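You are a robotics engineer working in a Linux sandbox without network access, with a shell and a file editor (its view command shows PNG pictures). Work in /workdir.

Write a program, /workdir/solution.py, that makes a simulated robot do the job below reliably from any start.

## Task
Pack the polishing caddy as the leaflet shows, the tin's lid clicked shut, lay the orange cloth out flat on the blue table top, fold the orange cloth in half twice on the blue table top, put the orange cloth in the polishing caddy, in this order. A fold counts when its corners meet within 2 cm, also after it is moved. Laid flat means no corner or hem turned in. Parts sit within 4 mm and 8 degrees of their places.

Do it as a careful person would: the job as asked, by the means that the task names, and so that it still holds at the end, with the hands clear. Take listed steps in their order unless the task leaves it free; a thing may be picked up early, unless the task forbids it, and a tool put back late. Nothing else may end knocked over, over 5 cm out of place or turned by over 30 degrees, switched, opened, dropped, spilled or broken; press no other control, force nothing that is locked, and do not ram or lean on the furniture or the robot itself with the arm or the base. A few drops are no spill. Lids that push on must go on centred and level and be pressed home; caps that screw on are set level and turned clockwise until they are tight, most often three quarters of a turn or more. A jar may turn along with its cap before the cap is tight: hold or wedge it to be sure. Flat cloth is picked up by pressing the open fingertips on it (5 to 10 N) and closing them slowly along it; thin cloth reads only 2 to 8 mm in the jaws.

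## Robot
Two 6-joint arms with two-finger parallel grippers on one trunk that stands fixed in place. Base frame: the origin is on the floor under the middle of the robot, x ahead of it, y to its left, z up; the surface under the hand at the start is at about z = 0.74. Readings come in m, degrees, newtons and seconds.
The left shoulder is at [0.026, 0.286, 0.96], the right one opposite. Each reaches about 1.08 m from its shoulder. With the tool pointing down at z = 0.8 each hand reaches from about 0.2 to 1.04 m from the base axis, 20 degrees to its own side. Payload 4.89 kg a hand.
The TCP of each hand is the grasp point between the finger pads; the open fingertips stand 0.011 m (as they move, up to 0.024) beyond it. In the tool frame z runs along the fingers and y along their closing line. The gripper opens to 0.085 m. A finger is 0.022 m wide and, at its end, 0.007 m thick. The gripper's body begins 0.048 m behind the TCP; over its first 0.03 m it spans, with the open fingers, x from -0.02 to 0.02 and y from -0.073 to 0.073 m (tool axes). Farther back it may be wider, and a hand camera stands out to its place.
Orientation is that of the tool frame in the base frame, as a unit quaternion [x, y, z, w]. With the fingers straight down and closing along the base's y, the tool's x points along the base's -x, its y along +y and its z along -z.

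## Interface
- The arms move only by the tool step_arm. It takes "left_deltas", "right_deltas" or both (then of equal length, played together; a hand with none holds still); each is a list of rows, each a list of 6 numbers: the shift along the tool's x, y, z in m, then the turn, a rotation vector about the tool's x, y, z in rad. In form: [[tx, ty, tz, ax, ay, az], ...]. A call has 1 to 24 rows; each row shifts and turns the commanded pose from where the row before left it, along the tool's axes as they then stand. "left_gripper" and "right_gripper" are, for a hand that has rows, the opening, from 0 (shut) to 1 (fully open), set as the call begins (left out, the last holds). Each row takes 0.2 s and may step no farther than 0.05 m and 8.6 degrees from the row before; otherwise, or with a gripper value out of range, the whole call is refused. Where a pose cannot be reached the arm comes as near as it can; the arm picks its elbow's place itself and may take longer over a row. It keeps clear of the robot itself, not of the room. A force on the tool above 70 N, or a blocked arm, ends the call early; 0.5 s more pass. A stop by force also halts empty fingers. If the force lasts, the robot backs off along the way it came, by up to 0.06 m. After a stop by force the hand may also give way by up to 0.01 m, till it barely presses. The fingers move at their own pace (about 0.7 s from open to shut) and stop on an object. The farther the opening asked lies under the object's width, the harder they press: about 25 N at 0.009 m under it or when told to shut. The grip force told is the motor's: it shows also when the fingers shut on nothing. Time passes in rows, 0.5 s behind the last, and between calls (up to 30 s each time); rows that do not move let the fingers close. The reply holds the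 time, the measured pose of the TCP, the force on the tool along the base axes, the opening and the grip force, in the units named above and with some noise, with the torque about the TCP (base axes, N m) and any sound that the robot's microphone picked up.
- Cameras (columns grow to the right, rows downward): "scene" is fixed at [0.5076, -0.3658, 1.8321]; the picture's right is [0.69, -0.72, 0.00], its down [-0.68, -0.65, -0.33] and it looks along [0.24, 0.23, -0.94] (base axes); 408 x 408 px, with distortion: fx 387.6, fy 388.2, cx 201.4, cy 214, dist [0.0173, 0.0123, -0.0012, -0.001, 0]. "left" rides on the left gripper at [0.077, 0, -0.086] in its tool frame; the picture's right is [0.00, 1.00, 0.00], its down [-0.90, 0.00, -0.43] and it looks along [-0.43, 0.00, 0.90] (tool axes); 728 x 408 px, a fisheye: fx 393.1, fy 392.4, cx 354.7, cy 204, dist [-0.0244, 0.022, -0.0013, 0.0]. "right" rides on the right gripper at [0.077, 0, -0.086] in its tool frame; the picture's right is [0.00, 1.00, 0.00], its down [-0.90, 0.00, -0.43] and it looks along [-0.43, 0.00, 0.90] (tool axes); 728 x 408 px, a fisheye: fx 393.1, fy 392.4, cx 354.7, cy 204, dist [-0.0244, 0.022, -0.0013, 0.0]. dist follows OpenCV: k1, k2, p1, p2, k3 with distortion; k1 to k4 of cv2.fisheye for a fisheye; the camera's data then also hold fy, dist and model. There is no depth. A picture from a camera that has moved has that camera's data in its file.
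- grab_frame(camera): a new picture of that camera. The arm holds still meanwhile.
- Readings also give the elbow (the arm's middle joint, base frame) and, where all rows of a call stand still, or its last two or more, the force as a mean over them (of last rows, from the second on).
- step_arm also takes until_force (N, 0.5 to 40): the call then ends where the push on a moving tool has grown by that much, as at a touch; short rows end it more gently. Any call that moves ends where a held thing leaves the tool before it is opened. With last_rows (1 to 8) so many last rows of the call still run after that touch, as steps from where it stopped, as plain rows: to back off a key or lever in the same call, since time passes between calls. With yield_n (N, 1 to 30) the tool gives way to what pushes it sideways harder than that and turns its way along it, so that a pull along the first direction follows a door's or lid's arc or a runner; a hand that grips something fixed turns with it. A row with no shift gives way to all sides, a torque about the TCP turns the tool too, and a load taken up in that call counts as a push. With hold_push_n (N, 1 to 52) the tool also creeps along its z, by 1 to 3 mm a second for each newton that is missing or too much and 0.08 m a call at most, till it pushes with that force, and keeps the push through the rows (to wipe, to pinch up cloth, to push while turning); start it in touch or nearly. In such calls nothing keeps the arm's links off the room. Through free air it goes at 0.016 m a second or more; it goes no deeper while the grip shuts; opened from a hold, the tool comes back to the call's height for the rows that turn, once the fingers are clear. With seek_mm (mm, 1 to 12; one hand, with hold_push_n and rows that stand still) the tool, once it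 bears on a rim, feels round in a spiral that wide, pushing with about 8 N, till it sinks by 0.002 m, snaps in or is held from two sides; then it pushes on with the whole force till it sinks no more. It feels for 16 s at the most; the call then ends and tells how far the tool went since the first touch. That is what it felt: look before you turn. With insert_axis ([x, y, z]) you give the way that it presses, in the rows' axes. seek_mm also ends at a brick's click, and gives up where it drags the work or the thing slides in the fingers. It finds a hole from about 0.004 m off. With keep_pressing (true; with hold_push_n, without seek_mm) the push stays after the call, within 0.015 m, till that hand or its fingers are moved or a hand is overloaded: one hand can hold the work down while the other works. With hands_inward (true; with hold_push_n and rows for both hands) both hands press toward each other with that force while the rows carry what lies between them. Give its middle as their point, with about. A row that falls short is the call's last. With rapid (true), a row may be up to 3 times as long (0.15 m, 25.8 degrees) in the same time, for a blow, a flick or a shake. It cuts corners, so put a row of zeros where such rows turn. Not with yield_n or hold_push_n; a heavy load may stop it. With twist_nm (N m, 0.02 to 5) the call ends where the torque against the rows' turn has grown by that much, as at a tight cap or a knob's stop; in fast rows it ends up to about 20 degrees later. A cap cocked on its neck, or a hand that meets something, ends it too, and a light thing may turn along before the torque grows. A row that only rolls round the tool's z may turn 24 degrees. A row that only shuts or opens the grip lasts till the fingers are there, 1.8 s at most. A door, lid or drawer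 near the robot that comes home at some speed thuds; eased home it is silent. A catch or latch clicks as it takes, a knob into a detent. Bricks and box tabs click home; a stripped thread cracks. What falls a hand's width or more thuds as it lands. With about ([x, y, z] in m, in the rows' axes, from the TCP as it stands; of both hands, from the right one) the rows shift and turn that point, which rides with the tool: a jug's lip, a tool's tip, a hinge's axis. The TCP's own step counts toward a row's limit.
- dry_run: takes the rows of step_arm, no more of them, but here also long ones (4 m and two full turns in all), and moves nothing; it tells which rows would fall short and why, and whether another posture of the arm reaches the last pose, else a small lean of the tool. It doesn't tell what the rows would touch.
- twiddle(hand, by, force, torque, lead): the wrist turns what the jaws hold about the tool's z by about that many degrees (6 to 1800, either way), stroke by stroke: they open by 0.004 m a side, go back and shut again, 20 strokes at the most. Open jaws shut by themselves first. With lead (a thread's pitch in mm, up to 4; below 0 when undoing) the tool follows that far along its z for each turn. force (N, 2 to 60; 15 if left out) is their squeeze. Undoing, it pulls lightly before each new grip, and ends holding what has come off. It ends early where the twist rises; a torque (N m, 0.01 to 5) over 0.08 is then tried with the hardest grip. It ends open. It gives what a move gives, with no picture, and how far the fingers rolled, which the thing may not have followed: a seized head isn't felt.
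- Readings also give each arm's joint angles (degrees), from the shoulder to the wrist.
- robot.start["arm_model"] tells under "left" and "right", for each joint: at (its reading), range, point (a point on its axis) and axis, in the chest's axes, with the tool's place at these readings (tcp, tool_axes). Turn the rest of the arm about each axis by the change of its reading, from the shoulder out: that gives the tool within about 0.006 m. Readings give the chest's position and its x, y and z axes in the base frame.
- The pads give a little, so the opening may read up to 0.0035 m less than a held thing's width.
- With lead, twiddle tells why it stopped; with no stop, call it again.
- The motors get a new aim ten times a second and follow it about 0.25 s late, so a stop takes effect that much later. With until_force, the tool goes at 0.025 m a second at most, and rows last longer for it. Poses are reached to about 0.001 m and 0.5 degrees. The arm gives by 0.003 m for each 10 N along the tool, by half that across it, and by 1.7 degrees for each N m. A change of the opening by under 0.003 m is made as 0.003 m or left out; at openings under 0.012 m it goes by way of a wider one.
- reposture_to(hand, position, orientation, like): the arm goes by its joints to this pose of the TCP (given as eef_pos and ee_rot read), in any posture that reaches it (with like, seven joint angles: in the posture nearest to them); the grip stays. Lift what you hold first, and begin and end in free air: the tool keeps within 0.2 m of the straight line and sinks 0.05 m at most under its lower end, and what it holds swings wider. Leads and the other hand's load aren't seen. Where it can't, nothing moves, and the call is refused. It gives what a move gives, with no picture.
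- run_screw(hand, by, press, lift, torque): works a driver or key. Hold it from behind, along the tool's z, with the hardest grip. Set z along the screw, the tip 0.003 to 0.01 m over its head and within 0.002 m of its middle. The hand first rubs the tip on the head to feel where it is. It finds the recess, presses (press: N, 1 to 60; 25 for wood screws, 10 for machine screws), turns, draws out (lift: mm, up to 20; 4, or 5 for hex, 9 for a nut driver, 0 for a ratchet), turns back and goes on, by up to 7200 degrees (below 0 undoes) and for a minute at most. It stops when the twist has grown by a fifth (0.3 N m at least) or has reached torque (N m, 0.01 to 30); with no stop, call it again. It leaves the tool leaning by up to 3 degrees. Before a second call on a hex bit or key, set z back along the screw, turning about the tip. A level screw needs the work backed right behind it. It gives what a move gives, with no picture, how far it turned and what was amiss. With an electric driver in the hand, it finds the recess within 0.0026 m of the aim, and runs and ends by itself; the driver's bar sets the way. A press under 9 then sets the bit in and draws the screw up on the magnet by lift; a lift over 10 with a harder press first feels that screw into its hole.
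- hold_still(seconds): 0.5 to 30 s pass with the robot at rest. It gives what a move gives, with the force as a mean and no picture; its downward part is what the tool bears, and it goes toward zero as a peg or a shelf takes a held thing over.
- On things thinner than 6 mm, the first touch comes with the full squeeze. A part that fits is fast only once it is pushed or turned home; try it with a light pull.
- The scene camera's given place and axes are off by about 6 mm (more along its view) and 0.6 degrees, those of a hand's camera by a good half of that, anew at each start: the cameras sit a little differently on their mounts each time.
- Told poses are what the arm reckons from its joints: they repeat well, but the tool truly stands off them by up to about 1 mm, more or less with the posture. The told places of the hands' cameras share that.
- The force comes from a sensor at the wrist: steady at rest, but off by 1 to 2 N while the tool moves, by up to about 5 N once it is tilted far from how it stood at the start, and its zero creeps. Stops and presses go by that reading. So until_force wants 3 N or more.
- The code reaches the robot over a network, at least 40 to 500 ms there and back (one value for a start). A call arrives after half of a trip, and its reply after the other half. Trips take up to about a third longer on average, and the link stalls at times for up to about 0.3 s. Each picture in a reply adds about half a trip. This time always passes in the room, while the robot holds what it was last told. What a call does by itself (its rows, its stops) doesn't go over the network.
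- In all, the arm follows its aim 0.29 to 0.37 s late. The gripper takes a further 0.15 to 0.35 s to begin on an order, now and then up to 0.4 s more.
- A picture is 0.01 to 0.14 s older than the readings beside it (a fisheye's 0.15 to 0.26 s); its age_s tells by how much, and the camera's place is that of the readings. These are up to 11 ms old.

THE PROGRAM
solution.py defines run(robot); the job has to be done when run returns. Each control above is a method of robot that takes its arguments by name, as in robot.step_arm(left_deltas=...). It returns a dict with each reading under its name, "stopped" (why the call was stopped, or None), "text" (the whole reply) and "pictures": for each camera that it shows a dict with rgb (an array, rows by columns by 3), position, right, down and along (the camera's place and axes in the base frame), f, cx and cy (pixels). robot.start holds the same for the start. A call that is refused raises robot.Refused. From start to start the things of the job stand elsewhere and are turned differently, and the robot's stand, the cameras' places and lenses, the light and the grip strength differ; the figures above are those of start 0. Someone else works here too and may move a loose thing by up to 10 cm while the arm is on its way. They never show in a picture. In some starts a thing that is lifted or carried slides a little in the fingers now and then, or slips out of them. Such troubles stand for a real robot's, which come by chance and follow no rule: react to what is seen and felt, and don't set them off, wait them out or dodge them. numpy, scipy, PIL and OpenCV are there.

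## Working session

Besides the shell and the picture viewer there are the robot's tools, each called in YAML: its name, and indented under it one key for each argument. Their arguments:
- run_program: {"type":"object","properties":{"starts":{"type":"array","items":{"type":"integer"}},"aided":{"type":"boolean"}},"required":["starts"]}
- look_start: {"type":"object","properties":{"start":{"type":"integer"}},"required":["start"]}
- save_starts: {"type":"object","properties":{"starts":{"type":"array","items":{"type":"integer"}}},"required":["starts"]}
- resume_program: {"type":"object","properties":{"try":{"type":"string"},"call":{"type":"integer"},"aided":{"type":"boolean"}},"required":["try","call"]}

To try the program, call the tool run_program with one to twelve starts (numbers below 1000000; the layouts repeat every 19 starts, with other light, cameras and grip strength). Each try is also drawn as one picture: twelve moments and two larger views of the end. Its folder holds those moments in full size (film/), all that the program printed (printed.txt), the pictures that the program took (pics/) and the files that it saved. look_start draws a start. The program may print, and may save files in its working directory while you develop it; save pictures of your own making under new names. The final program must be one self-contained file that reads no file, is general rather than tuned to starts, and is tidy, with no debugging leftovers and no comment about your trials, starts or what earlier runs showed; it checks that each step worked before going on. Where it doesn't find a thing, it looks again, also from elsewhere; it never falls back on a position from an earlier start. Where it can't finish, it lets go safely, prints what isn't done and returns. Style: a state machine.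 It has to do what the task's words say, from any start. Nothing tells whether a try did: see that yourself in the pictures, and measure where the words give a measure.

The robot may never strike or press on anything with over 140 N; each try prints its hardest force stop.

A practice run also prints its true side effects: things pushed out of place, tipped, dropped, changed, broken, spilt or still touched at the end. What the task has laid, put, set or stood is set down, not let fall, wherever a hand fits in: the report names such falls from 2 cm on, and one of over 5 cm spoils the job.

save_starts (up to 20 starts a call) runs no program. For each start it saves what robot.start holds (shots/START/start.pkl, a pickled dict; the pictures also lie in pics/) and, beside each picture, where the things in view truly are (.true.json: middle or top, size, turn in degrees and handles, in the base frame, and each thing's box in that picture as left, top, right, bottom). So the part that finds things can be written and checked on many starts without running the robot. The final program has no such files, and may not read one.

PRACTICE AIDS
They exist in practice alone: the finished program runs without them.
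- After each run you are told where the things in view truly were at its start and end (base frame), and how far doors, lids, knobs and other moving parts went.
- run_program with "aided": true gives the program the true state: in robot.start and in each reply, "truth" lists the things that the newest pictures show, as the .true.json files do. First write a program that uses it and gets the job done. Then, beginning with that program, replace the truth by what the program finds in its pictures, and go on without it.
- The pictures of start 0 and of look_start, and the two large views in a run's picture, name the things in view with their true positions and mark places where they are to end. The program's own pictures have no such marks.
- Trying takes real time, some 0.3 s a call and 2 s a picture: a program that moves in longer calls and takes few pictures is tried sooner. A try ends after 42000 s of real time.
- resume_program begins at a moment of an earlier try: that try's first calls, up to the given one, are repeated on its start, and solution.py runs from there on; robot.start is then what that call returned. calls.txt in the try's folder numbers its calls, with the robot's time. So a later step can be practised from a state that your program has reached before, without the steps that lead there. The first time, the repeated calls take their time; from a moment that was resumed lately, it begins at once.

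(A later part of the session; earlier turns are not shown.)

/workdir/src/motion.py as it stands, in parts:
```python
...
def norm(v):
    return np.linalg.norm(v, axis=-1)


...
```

run_program:
  starts: [300,301,302,303,304,305,306,307,308,309,310,311]
  aided: false

```text
start 300: the program ran to its end; ended at 565 s after 298 calls; force stops 0; side effects: none; picture: runs/035_start300/film.png
truly, at the start (base frame, m): polishing caddy middle [0.714, -0.299, 0.755], turned -33.0 degrees; wax tin middle [0.68, 0.371, 0.757], turned -176.0 degrees; polish bottle middle [0.56, 0.315, 0.788], turned 171.0 degrees; tire shine bottle middle [0.588, 0.258, 0.783], turned -162.0 degrees; glass cleaner bottle middle [0.602, 0.377, 0.778], turned 162.0 degrees; wax tin lid middle [0.748, 0.492, 0.746], turned 10.0 degrees; orange cloth middle [0.682, 0.105, 0.743], its own corners [[0.541, 0.211, 0.741], [0.579, -0.094, 0.747], [0.66, 0.196, 0.742], [0.846, 0.244, 0.741]], 64% lying open; polishing caddy top [0.695, -0.328, 0.744], turned -33.0 degrees
truly, at the end (base frame, m): polishing caddy middle [0.714, -0.298, 0.755], turned -34.0 degrees; wax tin middle [0.716, -0.172, 0.761], turned -145.0 degrees; polish bottle middle [0.764, -0.205, 0.792], turned 66.0 degrees; tire shine bottle middle [0.807, -0.233, 0.787], turned 169.0 degrees; glass cleaner bottle middle [0.845, -0.259, 0.782], turned -167.0 degrees; wax tin lid middle [0.716, -0.172, 0.775], turned 28.0 degrees; orange cloth middle [0.695, -0.321, 0.753], its own corners [[0.659, -0.228, 0.749], [0.663, -0.232, 0.747], [0.646, -0.235, 0.748], [0.669, -0.222, 0.749]], 25% lying open; blue table top top [0.81, 0.03, 0.74], turned -90.0 degrees; polishing caddy top [0.695, -0.327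, 0.744], turned -34.0 degrees
The job is done.

start 301: the program ran to its end; ended at 645 s after 344 calls; force stops 0; side effects: none; picture: runs/035_start301/film.png
truly, at the start (base frame, m): polishing caddy middle [0.788, -0.352, 0.755], turned 21.0 degrees; wax tin middle [0.74, 0.288, 0.757], turned -71.0 degrees; polish bottle middle [0.84, 0.262, 0.788], turned -67.0 degrees; tire shine bottle middle [0.957, 0.225, 0.783], turned 150.0 degrees; glass cleaner bottle middle [0.621, 0.373, 0.778], turned 99.0 degrees; wax tin lid middle [0.595, 0.231, 0.746], turned -145.0 degrees; orange cloth middle [0.658, 0.02, 0.743], its own corners [[0.52, 0.133, 0.741], [0.546, -0.174, 0.747], [0.639, 0.113, 0.742], [0.828, 0.153, 0.741]], 64% lying open; blue table top top [0.86, -0.02, 0.74], turned -90.0 degrees; polishing caddy top [0.801, -0.383, 0.744], turned 21.0 degrees
truly, at the end (base frame, m): polishing caddy middle [0.788, -0.351, 0.755], turned 21.0 degrees; wax tin middle [0.685, -0.278, 0.761], turned -161.0 degrees; polish bottle middle [0.742, -0.256, 0.792], turned -97.0 degrees; tire shine bottle middle [0.789, -0.238, 0.787], turned 123.0 degrees; glass cleaner bottle middle [0.832, -0.222, 0.782], turned -76.0 degrees; wax tin lid middle [0.685, -0.278, 0.775], turned -138.0 degrees; orange cloth middle [0.788, -0.388, 0.752], its own corners [[0.7, -0.341, 0.75], [0.697, -0.34, 0.748], [0.698, -0.333, 0.747], [0.708, -0.332, 0.745]], 26% lying open; blue table top top [0.86, -0.02, 0.74], turned -90.0 degrees; polishing caddy top [0.801, -0.383, 0.744], turned 21.0 degrees
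insert failed: stopped in row 5 (right hand): the held thing left the tool; the commanded pose is now the measured one
The job is done.

start 302: the program ran to its end; ended at 467 s after 268 calls; force stops 0; side effects: none; picture: runs/035_start302/film.png
truly, at the start (base frame, m): polishing caddy middle [0.699, -0.493, 0.755], turned 166.0 degrees; wax tin middle [0.484, 0.134, 0.757], turned -130.0 degrees; polish bottle middle [0.674, 0.17, 0.788], turned 68.0 degrees; tire shine bottle middle [0.613, 0.215, 0.783], turned -73.0 degrees; glass cleaner bottle middle [0.533, 0.36, 0.778], turned -32.0 degrees; wax tin lid middle [0.886, 0.215, 0.746], turned 127.0 degrees; orange cloth middle [0.671, -0.03, 0.743], its own corners [[0.524, 0.069, 0.741], [0.578, -0.233, 0.747], [0.644, 0.06, 0.742], [0.827, 0.118, 0.741]], 64% lying open; blue table top top [0.81, -0.07, 0.74], turned -90.0 degrees; polishing caddy top [0.707, -0.46, 0.744], turned 166.0 degrees
truly, at the end (base frame, m): polishing caddy middle [0.7, -0.493, 0.755], turned 166.0 degrees; wax tin middle [0.745, -0.61, 0.761], turned -74.0 degrees; polish bottle middle [0.685, -0.597, 0.792], turned 68.0 degrees; tire shine bottle middle [0.635, -0.586, 0.787], turned -85.0 degrees; glass cleaner bottle middle [0.592, -0.575, 0.782], turned -61.0 degrees; wax tin lid middle [0.745, -0.61, 0.775], turned 173.0 degrees; orange cloth middle [0.706, -0.459, 0.755], its own corners [[0.653, -0.378, 0.749], [0.652, -0.375, 0.747], [0.656, -0.37, 0.746], [0.653, -0.38, 0.745]], 24% lying open; blue table top top [0.81, -0.07, 0.74], turned -90.0 degrees; polishing caddy top [0.708, -0.46, 0.744], turned 166.0 degrees
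The job is done.

start 303: the program ran to its end; ended at 495 s after 287 calls; force stops 0; side effects: none; picture: runs/035_start303/film.png
truly, at the start (base frame, m): polishing caddy middle [0.67, -0.4, 0.755], turned -25.0 degrees; wax tin middle [0.701, 0.393, 0.757], turned -87.0 degrees; polish bottle middle [0.714, 0.212, 0.788], turned 151.0 degrees; tire shine bottle middle [0.928, 0.167, 0.783], turned 119.0 degrees; glass cleaner bottle middle [0.861, 0.141, 0.778], turned 24.0 degrees; wax tin lid middle [0.64, 0.299, 0.746], turned -39.0 degrees; orange cloth middle [0.632, -0.019, 0.743], its own corners [[0.487, 0.082, 0.741], [0.536, -0.221, 0.747], [0.606, 0.072, 0.742], [0.791, 0.126, 0.741]], 64% lying open; blue table top top [0.81, -0.07, 0.74], turned -90.0 degrees; polishing caddy top [0.656, -0.431, 0.744], turned -25.0 degrees; caddy leaflet middle [1.02, -0.155, 0.873], turned -85.0 degrees
truly, at the end (base frame, m): polishing caddy middle [0.67, -0.399, 0.755], turned -25.0 degrees; wax tin middle [0.651, -0.274, 0.761], turned -54.0 degrees; polish bottle middle [0.705, -0.3, 0.792], turned 136.0 degrees; tire shine bottle middle [0.75, -0.321, 0.787], turned 88.0 degrees; glass cleaner bottle middle [0.792, -0.34, 0.782], turned 128.0 degrees; wax tin lid middle [0.651, -0.274, 0.775], turned 6.0 degrees; orange cloth middle [0.644, -0.427, 0.751], its own corners [[0.613, -0.333, 0.75], [0.616, -0.33, 0.749], [0.62, -0.324, 0.747], [0.623, -0.327, 0.746]], 27% lying open; blue table top top [0.81, -0.07, 0.74], turned -90.0 degrees; polishing caddy top [0.656, -0.43, 0.744], turned -25.0 degrees
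The job is done.

start 304: the program ran to its end; ended at 476 s after 269 calls; force stops 0; side effects: none; picture: runs/035_start304/film.png
truly, at the start (base frame, m): polishing caddy middle [0.774, -0.425, 0.755], turned 73.0 degrees; wax tin middle [0.716, 0.205, 0.757], turned 72.0 degrees; polish bottle middle [0.591, 0.156, 0.788], turned 44.0 degrees; tire shine bottle middle [0.856, 0.299, 0.783], turned 56.0 degrees; glass cleaner bottle middle [0.691, 0.088, 0.778], turned -173.0 degrees; wax tin lid middle [0.939, 0.093, 0.746], turned -137.0 degrees; orange cloth middle [0.732, -0.069, 0.743], its own corners [[0.587, 0.032, 0.741], [0.636, -0.271, 0.747], [0.706, 0.022, 0.742], [0.891, 0.076, 0.741]], 64% lying open; blue table top top [0.91, -0.12, 0.74], turned -90.0 degrees; polishing caddy top [0.807, -0.435, 0.744], turned 73.0 degrees
truly, at the end (base frame, m): polishing caddy middle [0.774, -0.425, 0.755], turned 73.0 degrees; wax tin middle [0.655, -0.46, 0.761], turned 73.0 degrees; polish bottle middle [0.67, -0.403, 0.792], turned 75.0 degrees; tire shine bottle middle [0.685, -0.353, 0.787], turned 85.0 degrees; glass cleaner bottle middle [0.698, -0.312, 0.782], turned -113.0 degrees; wax tin lid middle [0.655, -0.46, 0.775], turned -152.0 degrees; orange cloth middle [0.809, -0.447, 0.75], its own corners [[0.715, -0.481, 0.749], [0.713, -0.483, 0.747], [0.71, -0.478, 0.746], [0.714, -0.478, 0.745]], 26% lying open; blue table top top [0.91, -0.12, 0.74], turned -90.0 degrees; polishing caddy top [0.806, -0.435, 0.744], turned 73.0 degrees
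The job is done.

start 305: the program ran to its end; ended at 629 s after 317 calls; force stops 0; side effects: none; picture: runs/035_start305/film.png
truly, at the start (base frame, m): polishing caddy middle [0.699, -0.376, 0.755], turned 5.0 degrees; wax tin middle [0.526, 0.289, 0.757], turned -88.0 degrees; polish bottle middle [0.538, 0.153, 0.788], turned -120.0 degrees; tire shine bottle middle [0.725, 0.394, 0.783], turned -28.0 degrees; glass cleaner bottle middle [0.89, 0.328, 0.778], turned 91.0 degrees; wax tin lid middle [0.708, 0.239, 0.746], turned -127.0 degrees; orange cloth middle [0.615, -0.025, 0.743], its own corners [[0.468, 0.075, 0.741], [0.521, -0.228, 0.747], [0.588, 0.065, 0.742], [0.772, 0.122, 0.741]], 64% lying open; blue table top top [0.86, -0.07, 0.74], turned -90.0 degrees; polishing caddy top [0.702, -0.41, 0.744], turned 5.0 degrees
truly, at the end (base frame, m): polishing caddy middle [0.7, -0.378, 0.755], turned 6.0 degrees; wax tin middle [0.619, -0.282, 0.761], turned -24.0 degrees; polish bottle middle [0.68, -0.274, 0.792], turned -120.0 degrees; tire shine bottle middle [0.731, -0.268, 0.787], turned -57.0 degrees; glass cleaner bottle middle [0.776, -0.264, 0.782], turned 78.0 degrees; wax tin lid middle [0.619, -0.282, 0.775], turned 148.0 degrees; orange cloth middle [0.697, -0.413, 0.751], its own corners [[0.622, -0.35, 0.75], [0.621, -0.345, 0.748], [0.624, -0.339, 0.747], [0.628, -0.341, 0.745]], 27% lying open; blue table top top [0.86, -0.07, 0.74], turned -90.0 degrees; polishing caddy top [0.704, -0.411, 0.744], turned 6.0 degrees
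The job is done.

start 306: the program ran to its end; ended at 458 s after 272 calls; force stops 0; side effects: none; picture: runs/035_start306/film.png
truly, at the start (base frame, m): polishing caddy middle [0.623, -0.321, 0.755], turned 49.0 degrees; wax tin middle [0.487, 0.24, 0.757], turned -153.0 degrees; polish bottle middle [0.779, 0.235, 0.788], turned -23.0 degrees; tire shine bottle middle [0.774, 0.176, 0.783], turned 100.0 degrees; glass cleaner bottle middle [0.606, 0.449, 0.778], turned 156.0 degrees; wax tin lid middle [0.381, 0.307, 0.746], turned 125.0 degrees; orange cloth middle [0.532, 0.081, 0.743], its own corners [[0.387, 0.182, 0.741], [0.436, -0.122, 0.747], [0.506, 0.172, 0.742], [0.691, 0.225, 0.741]], 64% lying open; blue table top top [0.71, 0.03, 0.74], turned -90.0 degrees; polishing caddy top [0.649, -0.343, 0.744], turned 49.0 degrees
truly, at the end (base frame, m): polishing caddy middle [0.623, -0.321, 0.755], turned 49.0 degrees; wax tin middle [0.499, -0.305, 0.761], turned 163.0 degrees; polish bottle middle [0.538, -0.259, 0.792], turned -53.0 degrees; tire shine bottle middle [0.571, -0.221, 0.787], turned 130.0 degrees; glass cleaner bottle middle [0.602, -0.188, 0.782], turned 170.0 degrees; wax tin lid middle [0.499, -0.305, 0.775], turned 80.0 degrees; orange cloth middle [0.646, -0.349, 0.751], its own corners [[0.548, -0.342, 0.75], [0.545, -0.34, 0.749], [0.539, -0.348, 0.747], [0.542, -0.346, 0.745]], 28% lying open; blue table top top [0.71, 0.03, 0.74], turned -90.0 degrees; polishing caddy top [0.649, -0.343, 0.744], turned 49.0 degrees
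The job is done.

start 307: the program ran to its end; ended at 427 s after 267 calls; force stops 0; side effects: none; picture: runs/035_start307/film.png
truly, at the start (base frame, m): polishing caddy middle [0.593, -0.405, 0.755], turned -18.0 degrees; wax tin middle [0.592, 0.236, 0.757], turned -125.0 degrees; polish bottle middle [0.66, 0.149, 0.788], turned 153.0 degrees; tire shine bottle middle [0.724, 0.155, 0.783], turned -27.0 degrees; glass cleaner bottle middle [0.583, 0.358, 0.778], turned -3.0 degrees; wax tin lid middle [0.749, 0.342, 0.746], turned 26.0 degrees; orange cloth middle [0.582, -0.019, 0.743], its own corners [[0.437, 0.082, 0.741], [0.486, -0.222, 0.747], [0.556, 0.072, 0.742], [0.741, 0.125, 0.741]], 64% lying open; blue table top top [0.76, -0.07, 0.74], turned -90.0 degrees; polishing caddy top [0.582, -0.438, 0.744], turned -18.0 degrees; caddy leaflet middle [0.902, -0.336, 0.873], turned -86.0 degrees
truly, at the end (base frame, m): polishing caddy middle [0.593, -0.405, 0.755], turned -18.0 degrees; wax tin middle [0.56, -0.282, 0.761], turned -64.0 degrees; polish bottle middle [0.616, -0.302, 0.792], turned 138.0 degrees; tire shine bottle middle [0.665, -0.317, 0.787], turned -41.0 degrees; glass cleaner bottle middle [0.708, -0.332, 0.782], turned -63.0 degrees; wax tin lid middle [0.56, -0.282, 0.775], turned 56.0 degrees; orange cloth middle [0.575, -0.436, 0.752], its own corners [[0.532, -0.345, 0.75], [0.532, -0.343, 0.748], [0.536, -0.338, 0.747], [0.539, -0.34, 0.745]], 27% lying open; blue table top top [0.76, -0.07, 0.74], turned -90.0 degrees; polishing caddy top [0.582, -0.437, 0.744], turned -18.0 degrees; caddy leaflet middle [0.902, -0.336, 0.873], turned -86.0 degrees
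The job is done.

start 308: the program ran to its end; ended at 500 s after 291 calls; force stops 0; side effects: none; picture: runs/035_start308/film.png
truly, at the start (base frame, m): polishing caddy middle [0.63, -0.284, 0.755], turned 142.0 degrees; wax tin middle [0.527, 0.323, 0.757], turned -117.0 degrees; polish bottle middle [0.567, 0.542, 0.788], turned -83.0 degrees; tire shine bottle middle [0.745, 0.13, 0.783], turned -78.0 degrees; glass cleaner bottle middle [0.505, 0.425, 0.778], turned -67.0 degrees; wax tin lid middle [0.742, 0.356, 0.746], turned -139.0 degrees; orange cloth middle [0.488, 0.151, 0.743], its own corners [[0.342, 0.252, 0.741], [0.392, -0.051, 0.747], [0.462, 0.242, 0.742], [0.647, 0.297, 0.741]], 64% lying open; blue table top top [0.71, 0.08, 0.74], turned -90.0 degrees; polishing caddy top [0.651, -0.257, 0.744], turned 142.0 degrees
truly, at the end (base frame, m): polishing caddy middle [0.63, -0.284, 0.755], turned 142.0 degrees; wax tin middle [0.622, -0.409, 0.761], turned -101.0 degrees; polish bottle middle [0.573, -0.374, 0.792], turned -113.0 degrees; tire shine bottle middle [0.534, -0.342, 0.787], turned -94.0 degrees; glass cleaner bottle middle [0.497, -0.314, 0.782], turned -113.0 degrees; wax tin lid middle [0.622, -0.409, 0.775], turned -123.0 degrees; orange cloth middle [0.647, -0.243, 0.751], its own corners [[0.627, -0.144, 0.747], [0.63, -0.14, 0.745], [0.65, -0.143, 0.747], [0.652, -0.147, 0.745]], 26% lying open; blue table top top [0.71, 0.08, 0.74], turned -90.0 degrees; polishing caddy top [0.651, -0.257, 0.744], turned 142.0 degrees
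The job is done.

start 309: the program ran to its end; ended at 510 s after 291 calls; force stops 0; side effects: none; picture: runs/035_start309/film.png
truly, at the start (base frame, m): polishing caddy middle [0.564, -0.453, 0.755], turned 170.0 degrees; wax tin middle [0.753, 0.336, 0.757], turned 64.0 degrees; polish bottle middle [0.592, 0.206, 0.788], turned -119.0 degrees; tire shine bottle middle [0.58, 0.375, 0.783], turned 3.0 degrees; glass cleaner bottle middle [0.614, 0.323, 0.778], turned -44.0 degrees; wax tin lid middle [0.416, 0.161, 0.746], turned -5.0 degrees; orange cloth middle [0.522, -0.012, 0.743], its own corners [[0.38, 0.095, 0.741], [0.417, -0.21, 0.747], [0.5, 0.08, 0.742], [0.686, 0.126, 0.741]], 64% lying open; blue table top top [0.76, -0.07, 0.74], turned -90.0 degrees; polishing caddy top [0.57, -0.419, 0.744], turned 170.0 degrees; caddy leaflet middle [0.857, -0.388, 0.873], turned -82.0 degrees
truly, at the end (base frame, m): polishing caddy middle [0.564, -0.451, 0.755], turned 170.0 degrees; wax tin middle [0.615, -0.565, 0.761], turned 65.0 degrees; polish bottle middle [0.555, -0.555, 0.792], turned -119.0 degrees; tire shine bottle middle [0.505, -0.547, 0.787], turned -70.0 degrees; glass cleaner bottle middle [0.461, -0.54, 0.782], turned -74.0 degrees; wax tin lid middle [0.615, -0.565, 0.775], turned -4.0 degrees; orange cloth middle [0.567, -0.42, 0.754], its own corners [[0.502, -0.349, 0.749], [0.501, -0.349, 0.748], [0.506, -0.339, 0.747], [0.507, -0.344, 0.745]], 24% lying open; blue table top top [0.76, -0.07, 0.74], turned -90.0 degrees; polishing caddy top [0.569, -0.418, 0.744], turned 170.0 degrees; caddy leaflet middle [0.857, -0.388, 0.873], turned -82.0 degrees
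fetch failed: the wax tin is not in the hand
The job is done.

start 310: the program ran to its end; ended at 466 s after 278 calls; force stops 0; side effects: none; picture: runs/035_start310/film.png
truly, at the start (base frame, m): polishing caddy middle [0.648, -0.296, 0.755], turned 157.0 degrees; wax tin middle [0.66, 0.492, 0.757], turned -57.0 degrees; polish bottle middle [0.444, 0.236, 0.788], turned -131.0 degrees; tire shine bottle middle [0.419, 0.472, 0.783], turned -104.0 degrees; glass cleaner bottle middle [0.453, 0.312, 0.778], turned -75.0 degrees; wax tin lid middle [0.592, 0.376, 0.746], turned -62.0 degrees; orange cloth middle [0.532, 0.081, 0.743], its own corners [[0.387, 0.182, 0.741], [0.436, -0.122, 0.747], [0.506, 0.172, 0.742], [0.691, 0.225, 0.741]], 64% lying open; blue table top top [0.71, 0.03, 0.74], turned -90.0 degrees; polishing caddy top [0.661, -0.265, 0.744], turned 157.0 degrees
truly, at the end (base frame, m): polishing caddy middle [0.649, -0.295, 0.755], turned 158.0 degrees; wax tin middle [0.676, -0.417, 0.761], turned -44.0 degrees; polish bottle middle [0.618, -0.396, 0.792], turned -154.0 degrees; tire shine bottle middle [0.571, -0.377, 0.787], turned -134.0 degrees; glass cleaner bottle middle [0.53, -0.361, 0.782], turned -110.0 degrees; wax tin lid middle [0.676, -0.417, 0.775], turned -43.0 degrees; orange cloth middle [0.658, -0.262, 0.751], its own corners [[0.621, -0.174, 0.75], [0.621, -0.169, 0.748], [0.624, -0.163, 0.746], [0.626, -0.167, 0.745]], 27% lying open; blue table top top [0.71, 0.03, 0.74], turned -90.0 degrees; polishing caddy top [0.662, -0.263, 0.744], turned 158.0 degrees
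The job is done.

start 311: the program ran to its end; ended at 467 s after 291 calls; force stops 0; side effects: none; picture: runs/035_start311/film.png
truly, at the start (base frame, m): polishing caddy middle [0.816, -0.272, 0.755], turned 93.0 degrees; wax tin middle [0.689, 0.354, 0.757], turned 40.0 degrees; polish bottle middle [0.654, 0.226, 0.788], turned -63.0 degrees; tire shine bottle middle [0.58, 0.271, 0.783], turned -178.0 degrees; glass cleaner bottle middle [0.825, 0.342, 0.778], turned 75.0 degrees; wax tin lid middle [1.017, 0.191, 0.746], turned 154.0 degrees; orange cloth middle [0.732, 0.031, 0.743], its own corners [[0.586, 0.132, 0.741], [0.636, -0.171, 0.747], [0.706, 0.122, 0.742], [0.891, 0.176, 0.741]], 64% lying open; blue table top top [0.91, -0.02, 0.74], turned -90.0 degrees; polishing caddy top [0.85, -0.27, 0.744], turned 93.0 degrees
truly, at the end (base frame, m): polishing caddy middle [0.816, -0.272, 0.755], turned 93.0 degrees; wax tin middle [0.717, -0.346, 0.761], turned 25.0 degrees; polish bottle middle [0.711, -0.287, 0.792], turned -123.0 degrees; tire shine bottle middle [0.71, -0.236, 0.787], turned 107.0 degrees; glass cleaner bottle middle [0.706, -0.19, 0.782], turned 0.0 degrees; wax tin lid middle [0.717, -0.346, 0.775], turned 140.0 degrees; orange cloth middle [0.849, -0.261, 0.749], its own corners [[0.923, -0.199, 0.754], [0.928, -0.197, 0.752], [0.928, -0.183, 0.749], [0.923, -0.179, 0.746]], 28% lying open; blue table top top [0.91, -0.02, 0.74], turned -90.0 degrees; polishing caddy top [0.85, -0.27, 0.744], turned 93.0 degrees
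The job is done.
```

```bash
cd /workdir && ls runs/035_start300 runs/035_start300/film && cat > tmp/chk35.py <<'EOF'
import numpy as np
from itertools import combinations
D = {
300: ([0.714,-0.298],-34,[[0.716,-0.172],[0.764,-0.205],[0.807,-0.233],[0.845,-0.259]],[[0.659,-0.228,0.749],[0.663,-0.232,0.747],[0.646,-0.235,0.748],[0.669,-0.222,0.749]],[0.695,-0.321]),
301: ([0.788,-0.351],21,[[0.685,-0.278],[0.742,-0.256],[0.789,-0.238],[0.832,-0.222]],[[0.7,-0.341,0.75],[0.697,-0.34,0.748],[0.698,-0.333,0.747],[0.708,-0.332,0.745]],[0.788,-0.388]),
302: ([0.7,-0.493],166,[[0.745,-0.61],[0.685,-0.597],[0.635,-0.586],[0.592,-0.575]],[[0.653,-0.378,0.749],[0.652,-0.375,0.747],[0.656,-0.37,0.746],[0.653,-0.38,0.745]],[0.706,-0.459]),
303: ([0.67,-0.399],-25,[[0.651,-0.274],[0.705,-0.3],[0.75,-0.321],[0.792,-0.34]],[[0.613,-0.333,0.75],[0.616,-0.33,0.749],[0.62,-0.324,0.747],[0.623,-0.327,0.746]],[0.644,-0.427]),
304: ([0.774,-0.425],73,[[0.655,-0.46],[0.67,-0.403],[0.685,-0.353],[0.698,-0.312]],[[0.715,-0.481,0.749],[0.713,-0.483,0.747],[0.71,-0.478,0.746],[0.714,-0.478,0.745]],[0.809,-0.447]),
305: ([0.7,-0.378],6,[[0.619,-0.282],[0.68,-0.274],[0.731,-0.268],[0.776,-0.264]],[[0.622,-0.35,0.75],[0.621,-0.345,0.748],[0.624,-0.339,0.747],[0.628,-0.341,0.745]],[0.697,-0.413]),
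306: ([0.623,-0.321],49,[[0.499,-0.305],[0.538,-0.259],[0.571,-0.221],[0.602,-0.188]],[[0.548,-0.342,0.75],[0.545,-0.34,0.749],[0.539,-0.348,0.747],[0.542,-0.346,0.745]],[0.646,-0.349]),
307: ([0.593,-0.405],-18,[[0.56,-0.282],[0.616,-0.302],[0.665,-0.317],[0.708,-0.332]],[[0.532,-0.345,0.75],[0.532,-0.343,0.748],[0.536,-0.338,0.747],[0.539,-0.34,0.745]],[0.575,-0.436]),
308: ([0.63,-0.284],142,[[0.622,-0.409],[0.573,-0.374],[0.534,-0.342],[0.497,-0.314]],[[0.627,-0.144,0.747],[0.63,-0.14,0.745],[0.65,-0.143,0.747],[0.652,-0.147,0.745]],[0.647,-0.243]),
309: ([0.564,-0.451],170,[[0.615,-0.565],[0.555,-0.555],[0.505,-0.547],[0.461,-0.54]],[[0.502,-0.349,0.749],[0.501,-0.349,0.748],[0.506,-0.339,0.747],[0.507,-0.344,0.745]],[0.567,-0.42]),
310: ([0.649,-0.295],158,[[0.676,-0.417],[0.618,-0.396],[0.571,-0.377],[0.53,-0.361]],[[0.621,-0.174,0.75],[0.621,-0.169,0.748],[0.624,-0.163,0.746],[0.626,-0.167,0.745]],[0.658,-0.262]),
311: ([0.816,-0.272],93,[[0.717,-0.346],[0.711,-0.287],[0.71,-0.236],[0.706,-0.19]],[[0.923,-0.199,0.754],[0.928,-0.197,0.752],[0.928,-0.183,0.749],[0.923,-0.179,0.746]],[0.849,-0.261]),
}
W = np.array([[-.07,.1055],[-.01,.1055],[.041,.1055],[.0865,.1055]])
for s,(c,yaw,parts,cor,mid) in D.items():
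    a=np.radians(yaw); R=np.array([[np.cos(a),-np.sin(a)],[np.sin(a),np.cos(a)]])
    loc=(np.array(parts)-c)@R
    cor=np.array(cor)
    g={f"{i}{j}":round(1000*np.linalg.norm(cor[i]-cor[j]),1) for i,j in combinations(range(4),2)}
    print(s,"wells",np.round(1000*np.linalg.norm(loc-W,axis=1),1),"max gap",max(g.values()),g,"cloth mid",np.round(1000*((np.array(mid)-c)@R-[0,-.035])),"corner",np.round(1000*((cor[:,:2].mean(0)-c)@R-[0,-.035])))
EOF
python3 tmp/chk35.py
```

```text
runs/035_start300:
calls.txt
film
film.png
pics
printed.txt
solution.py

runs/035_start300/film:
00_0s.png
01_28s.png
02_59s.png
03_90s.png
04_115s.png
05_147s.png
06_185s.png
07_230s.png
08_294s.png
09_385s.png
10_478s.png
11_565s.png
300 wells [1.2 0.7 0.5 0.3] max gap 26.4 {'01': np.float64(6.0), '02': np.float64(14.8), '03': np.float64(11.7), '12': np.float64(17.3), '13': np.float64(11.8), '23': np.float64(26.4)} cloth mid [-3.  5.] corner [-84.  61.]
301 wells [0.4 1.1 0.6 1.2] max gap 13.9 {'01': np.float64(3.7), '02': np.float64(8.8), '03': np.float64(13.0), '12': np.float64(7.1), '13': np.float64(13.9), '23': np.float64(10.2)} cloth mid [-13.   0.] corner [-76.  80.]
302 wells [3.5 1.1 0.6 1.6] max gap 10.5 {'01': np.float64(3.7), '02': np.float64(9.1), '03': np.float64(4.5), '12': np.float64(6.5), '13': np.float64(5.5), '23': np.float64(10.5)} cloth mid [2. 1.] corner [ 73. -68.]
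303 wells [0.2 1.  1.8 1. ] max gap 12.3 {'01': np.float64(4.4), '02': np.float64(11.8), '03': np.float64(12.3), '12': np.float64(7.5), '13': np.float64(8.2), '23': np.float64(4.4)} cloth mid [-12.  -1.] corner [-77.  77.]
304 wells [2.6 0.7 1.9 0.7] max gap 6.6 {'01': np.float64(3.5), '02': np.float64(6.6), '03': np.float64(5.1), '12': np.float64(5.9), '13': np.float64(5.5), '23': np.float64(4.1)} cloth mid [-11.  -5.] corner [-70.  77.]
305 wells [1.6 1.  1.5 1. ] max gap 11.9 {'01': np.float64(5.5), '02': np.float64(11.6), '03': np.float64(11.9), '12': np.float64(6.8), '13': np.float64(8.6), '23': np.float64(4.9)} cloth mid [-7.  1.] corner [-72.  77.]
306 wells [1.6 1.2 0.7 2.4] max gap 11.2 {'01': np.float64(3.7), '02': np.float64(11.2), '03': np.float64(8.8), '12': np.float64(10.2), '13': np.float64(7.8), '23': np.float64(4.1)} cloth mid [-6. -1.] corner [-70.  80.]
307 wells [1.4 0.4 0.5 0.6] max gap 9.9 {'01': np.float64(2.8), '02': np.float64(8.6), '03': np.float64(9.9), '12': np.float64(6.5), '13': np.float64(8.2), '23': np.float64(4.1)} cloth mid [-8. -0.] corner [-75.  77.]
308 wells [2.2 0.7 1.3 0.2] max gap 25.3 {'01': np.float64(5.4), '02': np.float64(23.0), '03': np.float64(25.3), '12': np.float64(20.3), '13': np.float64(23.1), '23': np.float64(4.9)} cloth mid [12. -8.] corner [ 79. -82.]
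309 wells [2.1 1.7 0.8 0.5] max gap 11.2 {'01': np.float64(1.4), '02': np.float64(11.0), '03': np.float64(8.1), '12': np.float64(11.2), '13': np.float64(8.4), '23': np.float64(5.5)} cloth mid [2. 4.] corner [ 77. -59.]
310 wells [2.6 0.9 0.7 0.9] max gap 12.1 {'01': np.float64(5.4), '02': np.float64(12.1), '03': np.float64(9.9), '12': np.float64(7.0), '13': np.float64(6.2), '23': np.float64(4.6)} cloth mid [4. 1.] corner [ 72. -73.]
311 wells [3.  0.5 1.6 1.1] max gap 21.5 {'01': np.float64(5.7), '02': np.float64(17.5), '03': np.float64(21.5), '12': np.float64(14.3), '13': np.float64(19.6), '23': np.float64(7.1)} cloth mid [9. 1.] corner [ 77. -79.]
```

```bash
cd /workdir
cp -r src tmp/src_035; head -c 1500 runs/035_start300/calls.txt; echo; ls runs/035_start300/pics | tail -30; cat dev/hook.py; cat an13.py an14.py
```

```text
1 1.2 s step_arm
2 2.5 s hold_still
3 2.9 s grab_frame
4 4.4 s hold_still
5 4.7 s grab_frame
6 7.8 s step_arm
7 9.1 s hold_still
8 9.4 s grab_frame
9 10.9 s hold_still
10 11.2 s grab_frame
11 14.4 s step_arm
12 15.7 s hold_still
13 16.0 s grab_frame
14 17.5 s hold_still
15 17.8 s grab_frame
16 20.9 s step_arm
17 22.2 s hold_still
18 22.6 s grab_frame
19 24.1 s hold_still
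20 24.4 s grab_frame
21 27.5 s step_arm
22 28.8 s hold_still
23 29.1 s grab_frame
24 30.6 s hold_still
25 30.9 s grab_frame
26 40.0 s step_arm
27 41.8 s step_arm
28 43.2 s step_arm
29 44.5 s hold_still
30 44.8 s grab_frame
31 47.1 s step_arm
32 49.0 s step_arm
33 50.8 s step_arm
34 52.1 s hold_still
35 52.4 s grab_frame
36 57.2 s step_arm
37 58.5 s hold_still
38 58.9 s grab_frame
39 61.5 s step_arm
40 63.5 s step_arm
41 65.0 s step_arm
42 66.6 s step_arm
43 68.3 s step_arm
44 72.4 s step_arm
45 75.5 s step_arm
46 76.9 s step_arm
47 78.2 s hold_still
48 78.5 s grab_frame
49 80.9 s step_arm
50 82.8 s step_arm
51 84.5 s step_arm
52 85.9 s hold_still
53 86.2 s grab_frame
54 88.5 s step_arm
55 89.8 s hold_still
56 90.1 s grab_frame
57 91.7 s step_arm
58 94.5 s step_arm
59 96.1 s step_arm
60 97.6 s step_arm
61 98.9 s hold_still
62 99.2 s grab_frame
63 100.9 s step_arm
64 103.5 s step_arm
65 107.0 s step_arm
66 109.4 s step_arm
67 110.7 s hold_still
68 111.0 s grab_frame
69 113.4 s step_arm
70 115.2 s step_arm
71 117.4 s step_arm
72 118.7 s hold_still
73 119.0 s grab_frame
74 123.2 s step_arm
75 124.6 s hold_still
7
193_right.json
193_right.png
198_right.json
198_right.png
203_right.json
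203_right.png
209_right.json
209_right.png
215_left.json
215_left.png
235_left.json
235_left.png
239_right.json
239_right.png
241_left.json
241_left.png
263_left.json
263_left.png
266_left.json
266_left.png
279_left.json
279_left.png
300_left.json
300_left.png
312_left.json
312_left.png
330_left.json
330_left.png
342_right.json
342_right.png


import pickle, traceback, time, sys
_f=open('log.txt','w')
def _r(x):
    if isinstance(x,np.ndarray): return np.round(x,4).tolist()
    if isinstance(x,(float,np.floating)): return round(float(x),4)
    return x
def log(*a): print(*map(_r,a),file=_f,flush=True)
def mm(v): return np.round(np.asarray(v)*1000,1).tolist()
def things(r): return {x['name']+('_top' if 'top' in x else ''):x for x in (r.get('truth') or [])}
class Spy:
    def __init__(s,robot): s.r=robot; s.start=robot.start; s.Refused=robot.Refused; s.n=0; s.last=robot.start; s.T=things(robot.start); s.calls=0; s.job=None; s.state=''
    def who(s):
        f=sys._getframe(2)
        while f.f_code.co_name in('move','go','stay','nudge','rest','look','<lambda>','<listcomp>','<dictcomp>','note','step_arm','hold_still'): f=f.f_back
        return f.f_code.co_name
    def note(s,L,k,hs):
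        s.last=L; s.calls+=1; s.T.update(things(L))
        if L['clock']>LIMIT: log('!! TIME LIMIT'); raise KeyboardInterrupt
        notes=[l[:200] for l in L['text'].split('\n') if l and not l.startswith(('left_','right_','clock','chest','stops so','hardest')) and 'joints allow' not in l and 'mean' not in l]
        if hs or notes: log(f'#{s.calls} t{L["clock"]}',s.who(),hs and len(k[hs[0]+'_deltas']),{a:(round(float(v),2) if isinstance(v,float) else v) for a,v in k.items() if 'deltas' not in a and 'axis' not in a},*[f"{h[0]} {L[h+'_eef_pos']} F{L[h+'_ft_force']} w{L[h+'_width']}" for h in hs],*notes)
        if hs and s.state in CLOTHY and 'orange cloth' in s.T: s.cloth('  c')
        return L
    def cloth(s,tag):
        c=s.T['orange cloth']; C=np.array(c['own_corners'])
        log(tag,'own',np.round(C*1000).astype(int).tolist(),'open',c['lies_open'],'top',c['top_z'],'gap',int(1000*max(norm(a-b) for a in C for b in C)))
    def step_arm(s,**k): return s.note(s.r.step_arm(**k),k,[h for h in HANDS if h+'_deltas' in k])
    def hold_still(s,**k): return s.note(s.r.hold_still(**k),k,[])
    def grab_frame(s,camera):
        r=s.r.grab_frame(camera=camera); s.calls+=1; s.T.update(things(r))
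        d=dict(r['pictures'][camera]); d['truth']=things(r); d['all']=dict(s.T); d['reading']={k:v for k,v in s.last.items() if k not in('pictures','truth','text','arm_model')}
        d.update(s.job.cameras.get(camera,{}))
        name=f'p{s.n:02d}_{s.state}_{camera[0]}'; cv2.imwrite(name+'.png',np.asarray(d.pop('rgb'))[...,::-1]); pickle.dump(d,open(name+'.pkl','wb')); s.n+=1
        log(f'#{s.calls} pic',name)
        return r
CLOTHY=('fold_again','swing_packet','take_packet','lay_packet')
def report(J,spy):
    S,T=J.scene,spy.T
    if S.caddy is not None and 'polishing caddy' in T:
        K=T['polishing caddy']; log('   caddy',S.caddy,'err',mm(S.caddy[:2]-K['centre'][:2]),wrap(S.caddy[2]-K['yaw']))
        for n in PARTS:
            if n in S.parts and n in T and (n==J.name or spy.state in('survey','check_all')) and not(spy.state!='check_all' and spy.state.endswith(('cloth','spread','once','strip','again','packet'))):
                p=held_place(J.arms.measured(J.plan.hand),J.grip) if n==J.name and J.grip is not None else S.parts[n]
                log('   ',n,T[n]['centre'],'tilt',T[n].get('tilt'),'err',mm(p.origin+p.frame[:,2]*PARTS[n].height/2-T[n]['centre']),'off seat',mm(T[n]['centre']-seat(np.array([*K['centre'][:2],K['yaw']]),n)-Z*PARTS[n].height/2) if spy.state.startswith(('check','insert','press')) else '')
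    if spy.state in('survey','fetch') and J.plan: log('   plan',*J.plan)
    if S.cloth and spy.state not in('fetch','set_down','insert','check_seat','press_lid'):
        log('   seen',np.round(S.cloth.corners[:,:2]*1000).astype(int).tolist(),'area',S.cloth.area,'edge',S.edge,'shape',J.shape)
        if 'orange cloth' in T:
            O=np.array(T['orange cloth']['corners'])[:,:2]; log('   err',[mm(c-O[np.argmin(norm(O-c))]) for c in S.cloth.corners[:,:2]]); spy.cloth('   CLOTH')
def _wrap(name):
    f=getattr(Job,name)
    def g(J,*a,**k):
        spy=J.robot
        if a or k: return f(J,*a,**k)
        spy.job=J; spy.state=name; log('==',name,J.name if name in('set_down','insert','check_seat') else '','call',spy.calls); t=time.process_time()
        try: out=f(J)
        except Exception as e:
            log('!! TROUBLE',repr(e) if isinstance(e,Trouble) else traceback.format_exc()[-900:]); raise
        finally:
            try: report(J,spy)
            except Exception: log('report',traceback.format_exc()[-300:])
        log('   ->',out,'cpu',round(time.process_time()-t,1))
        return None if out in STOP_AT else out
    setattr(Job,name,g)
STOP_AT=(); LIMIT=900
for _n in 'survey fetch set_down insert check_seat press_lid inspect_cloth spread fold_once pull_strip fold_again swing_packet take_packet carry_packet lay_packet check_all recover'.split(): _wrap(_n)
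def _logged(cls,name,fmt):
    f=getattr(cls,name)
    def g(*a,**k):
        out=f(*a,**k); log('   .',name,*fmt(a,out)); return out
    setattr(cls,name,g)
_logged(Job,'lower',lambda a,o:[mm(o)])
_logged(Job,'seen_grip',lambda a,o:[mm(o[:3]),o[3]])
_logged(Job,'hook_lid',lambda a,o:[mm(o)])
_logged(Job,'sink',lambda a,o:[mm(o)])
_logged(Scene,'update_part',lambda a,o:[a[2],o,*([a[0].parts[a[2]].origin,round(float(a[0].parts[a[2]].frame[2,2]),3),round(a[0].parts[a[2]].share,2),a[0].in_seat(a[2])] if o else [])])
_logged(Job,'hem_middles',lambda a,o:[mm(o['right'][:2]),mm(o['left'][:2])])
_logged(Job,'margin',lambda a,o:[o])
_logged(Job,'plan_lay',lambda a,o:[o[0].roll,*o[1:]])
_logged(Scene,'update_caddy',lambda a,o:[o,a[0].caddy])
def run(robot):
    try: Job(Spy(robot)).run()
    except KeyboardInterrupt: print('time limit')
import sys,re,ast,glob,numpy as np
np.set_printoptions(suppress=True,precision=0,linewidth=220)
for run in sys.argv[1:]:
  for f in sorted(glob.glob(f'runs/{run}_start*/log.txt')):
    L=open(f).read().split('\n'); st=None; rec=[]
    for i,l in enumerate(L):
        if l.startswith('=='): st=l.split()[1]
        m=re.match(r'#\d+ t\S+ (\w+) (\d+) .* l (\[[^]]*\]) F(\[[^]]*\]) w(\S+) r (\[[^]]*\]) F(\[[^]]*\]) w(\S+)',l)
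        if m and st=='fold_again' and L[i+1].startswith('  c own'):
            C=np.array(ast.literal_eval(L[i+1][8:L[i+1].index(' open')]),float)
            rec.append((m[1],int(m[2]),np.array(eval(m[3]))*1000,np.array(eval(m[6]))*1000,C,eval(m[4]),eval(m[7]),float(m[8])*1000))
    k=[i for i,r in enumerate(rec) if r[0]=='fold_again' and r[1]==24]
    if not k: continue
    k=k[0]; s,c,e,u,o=rec[0],rec[k-1],rec[k],rec[k+1],rec[k+2]
    D=e[4][3]
    print(f.split('/')[1][:3],f.split('/')[1][9:],'len',s[4][3][0]-s[4][0][0],s[4][2][0]-s[4][1][0],'clampA,B-tcp',(c[4][0]-c[3])[:2],(c[4][1]-c[3])[:2],'tcp-D',(e[3]-D)[:2],'L-R x',(c[2]-c[3])[:1],(e[2]-e[3])[:1],'A-D end',(e[4][0]-D),'uncl',(u[4][0]-D)[:2],'out',(o[4][0]-o[4][3]),(o[4][1]-o[4][3])[:2],'Dmove',(o[4][3]-s[4][3])[:2],'Fy',e[5][1],e[6][1],'w',c[7])
import sys,re,ast,glob,pickle,numpy as np
np.set_printoptions(suppress=True,precision=0,linewidth=220); n=np.linalg.norm
R=[]
for run in sys.argv[1:]:
  for f in sorted(glob.glob(f'runs/{run}_start*/')):
    out=[]
    for tag in('fold_again','swing_packet','check_all'):
        P=sorted(glob.glob(f+f'p*_{tag}_*.pkl'),key=lambda s:int(re.search(r'/p(\d+)_',s)[1]))
        if not P: break
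        c=pickle.load(open(P[-1],'rb'))['all']['orange cloth']; C=np.array(c['own_corners'])*1000; m=np.array(c['centre'])*1000
        d=(C.mean(0)-m)[:2]; a=-np.pi/4-np.arctan2(d[1],d[0]); Q=np.array([[np.cos(a),-np.sin(a)],[np.sin(a),np.cos(a)]])
        out.append(((C[:3]-C[3])[:,:2]@Q.T).ravel()); gap=max(n(p-q) for p in C for q in C)
    else:
        print(f[5:8],f[14:-1],*out,'%.0f'%gap)
        if gap<25: R.append(out)
R=np.array(R); np.set_printoptions(precision=1); print('mean',R.mean(0)); print('std',R.std(0)); print('delta lay',(R[:,2]-R[:,1]).mean(0),(R[:,2]-R[:,1]).std(0))
```

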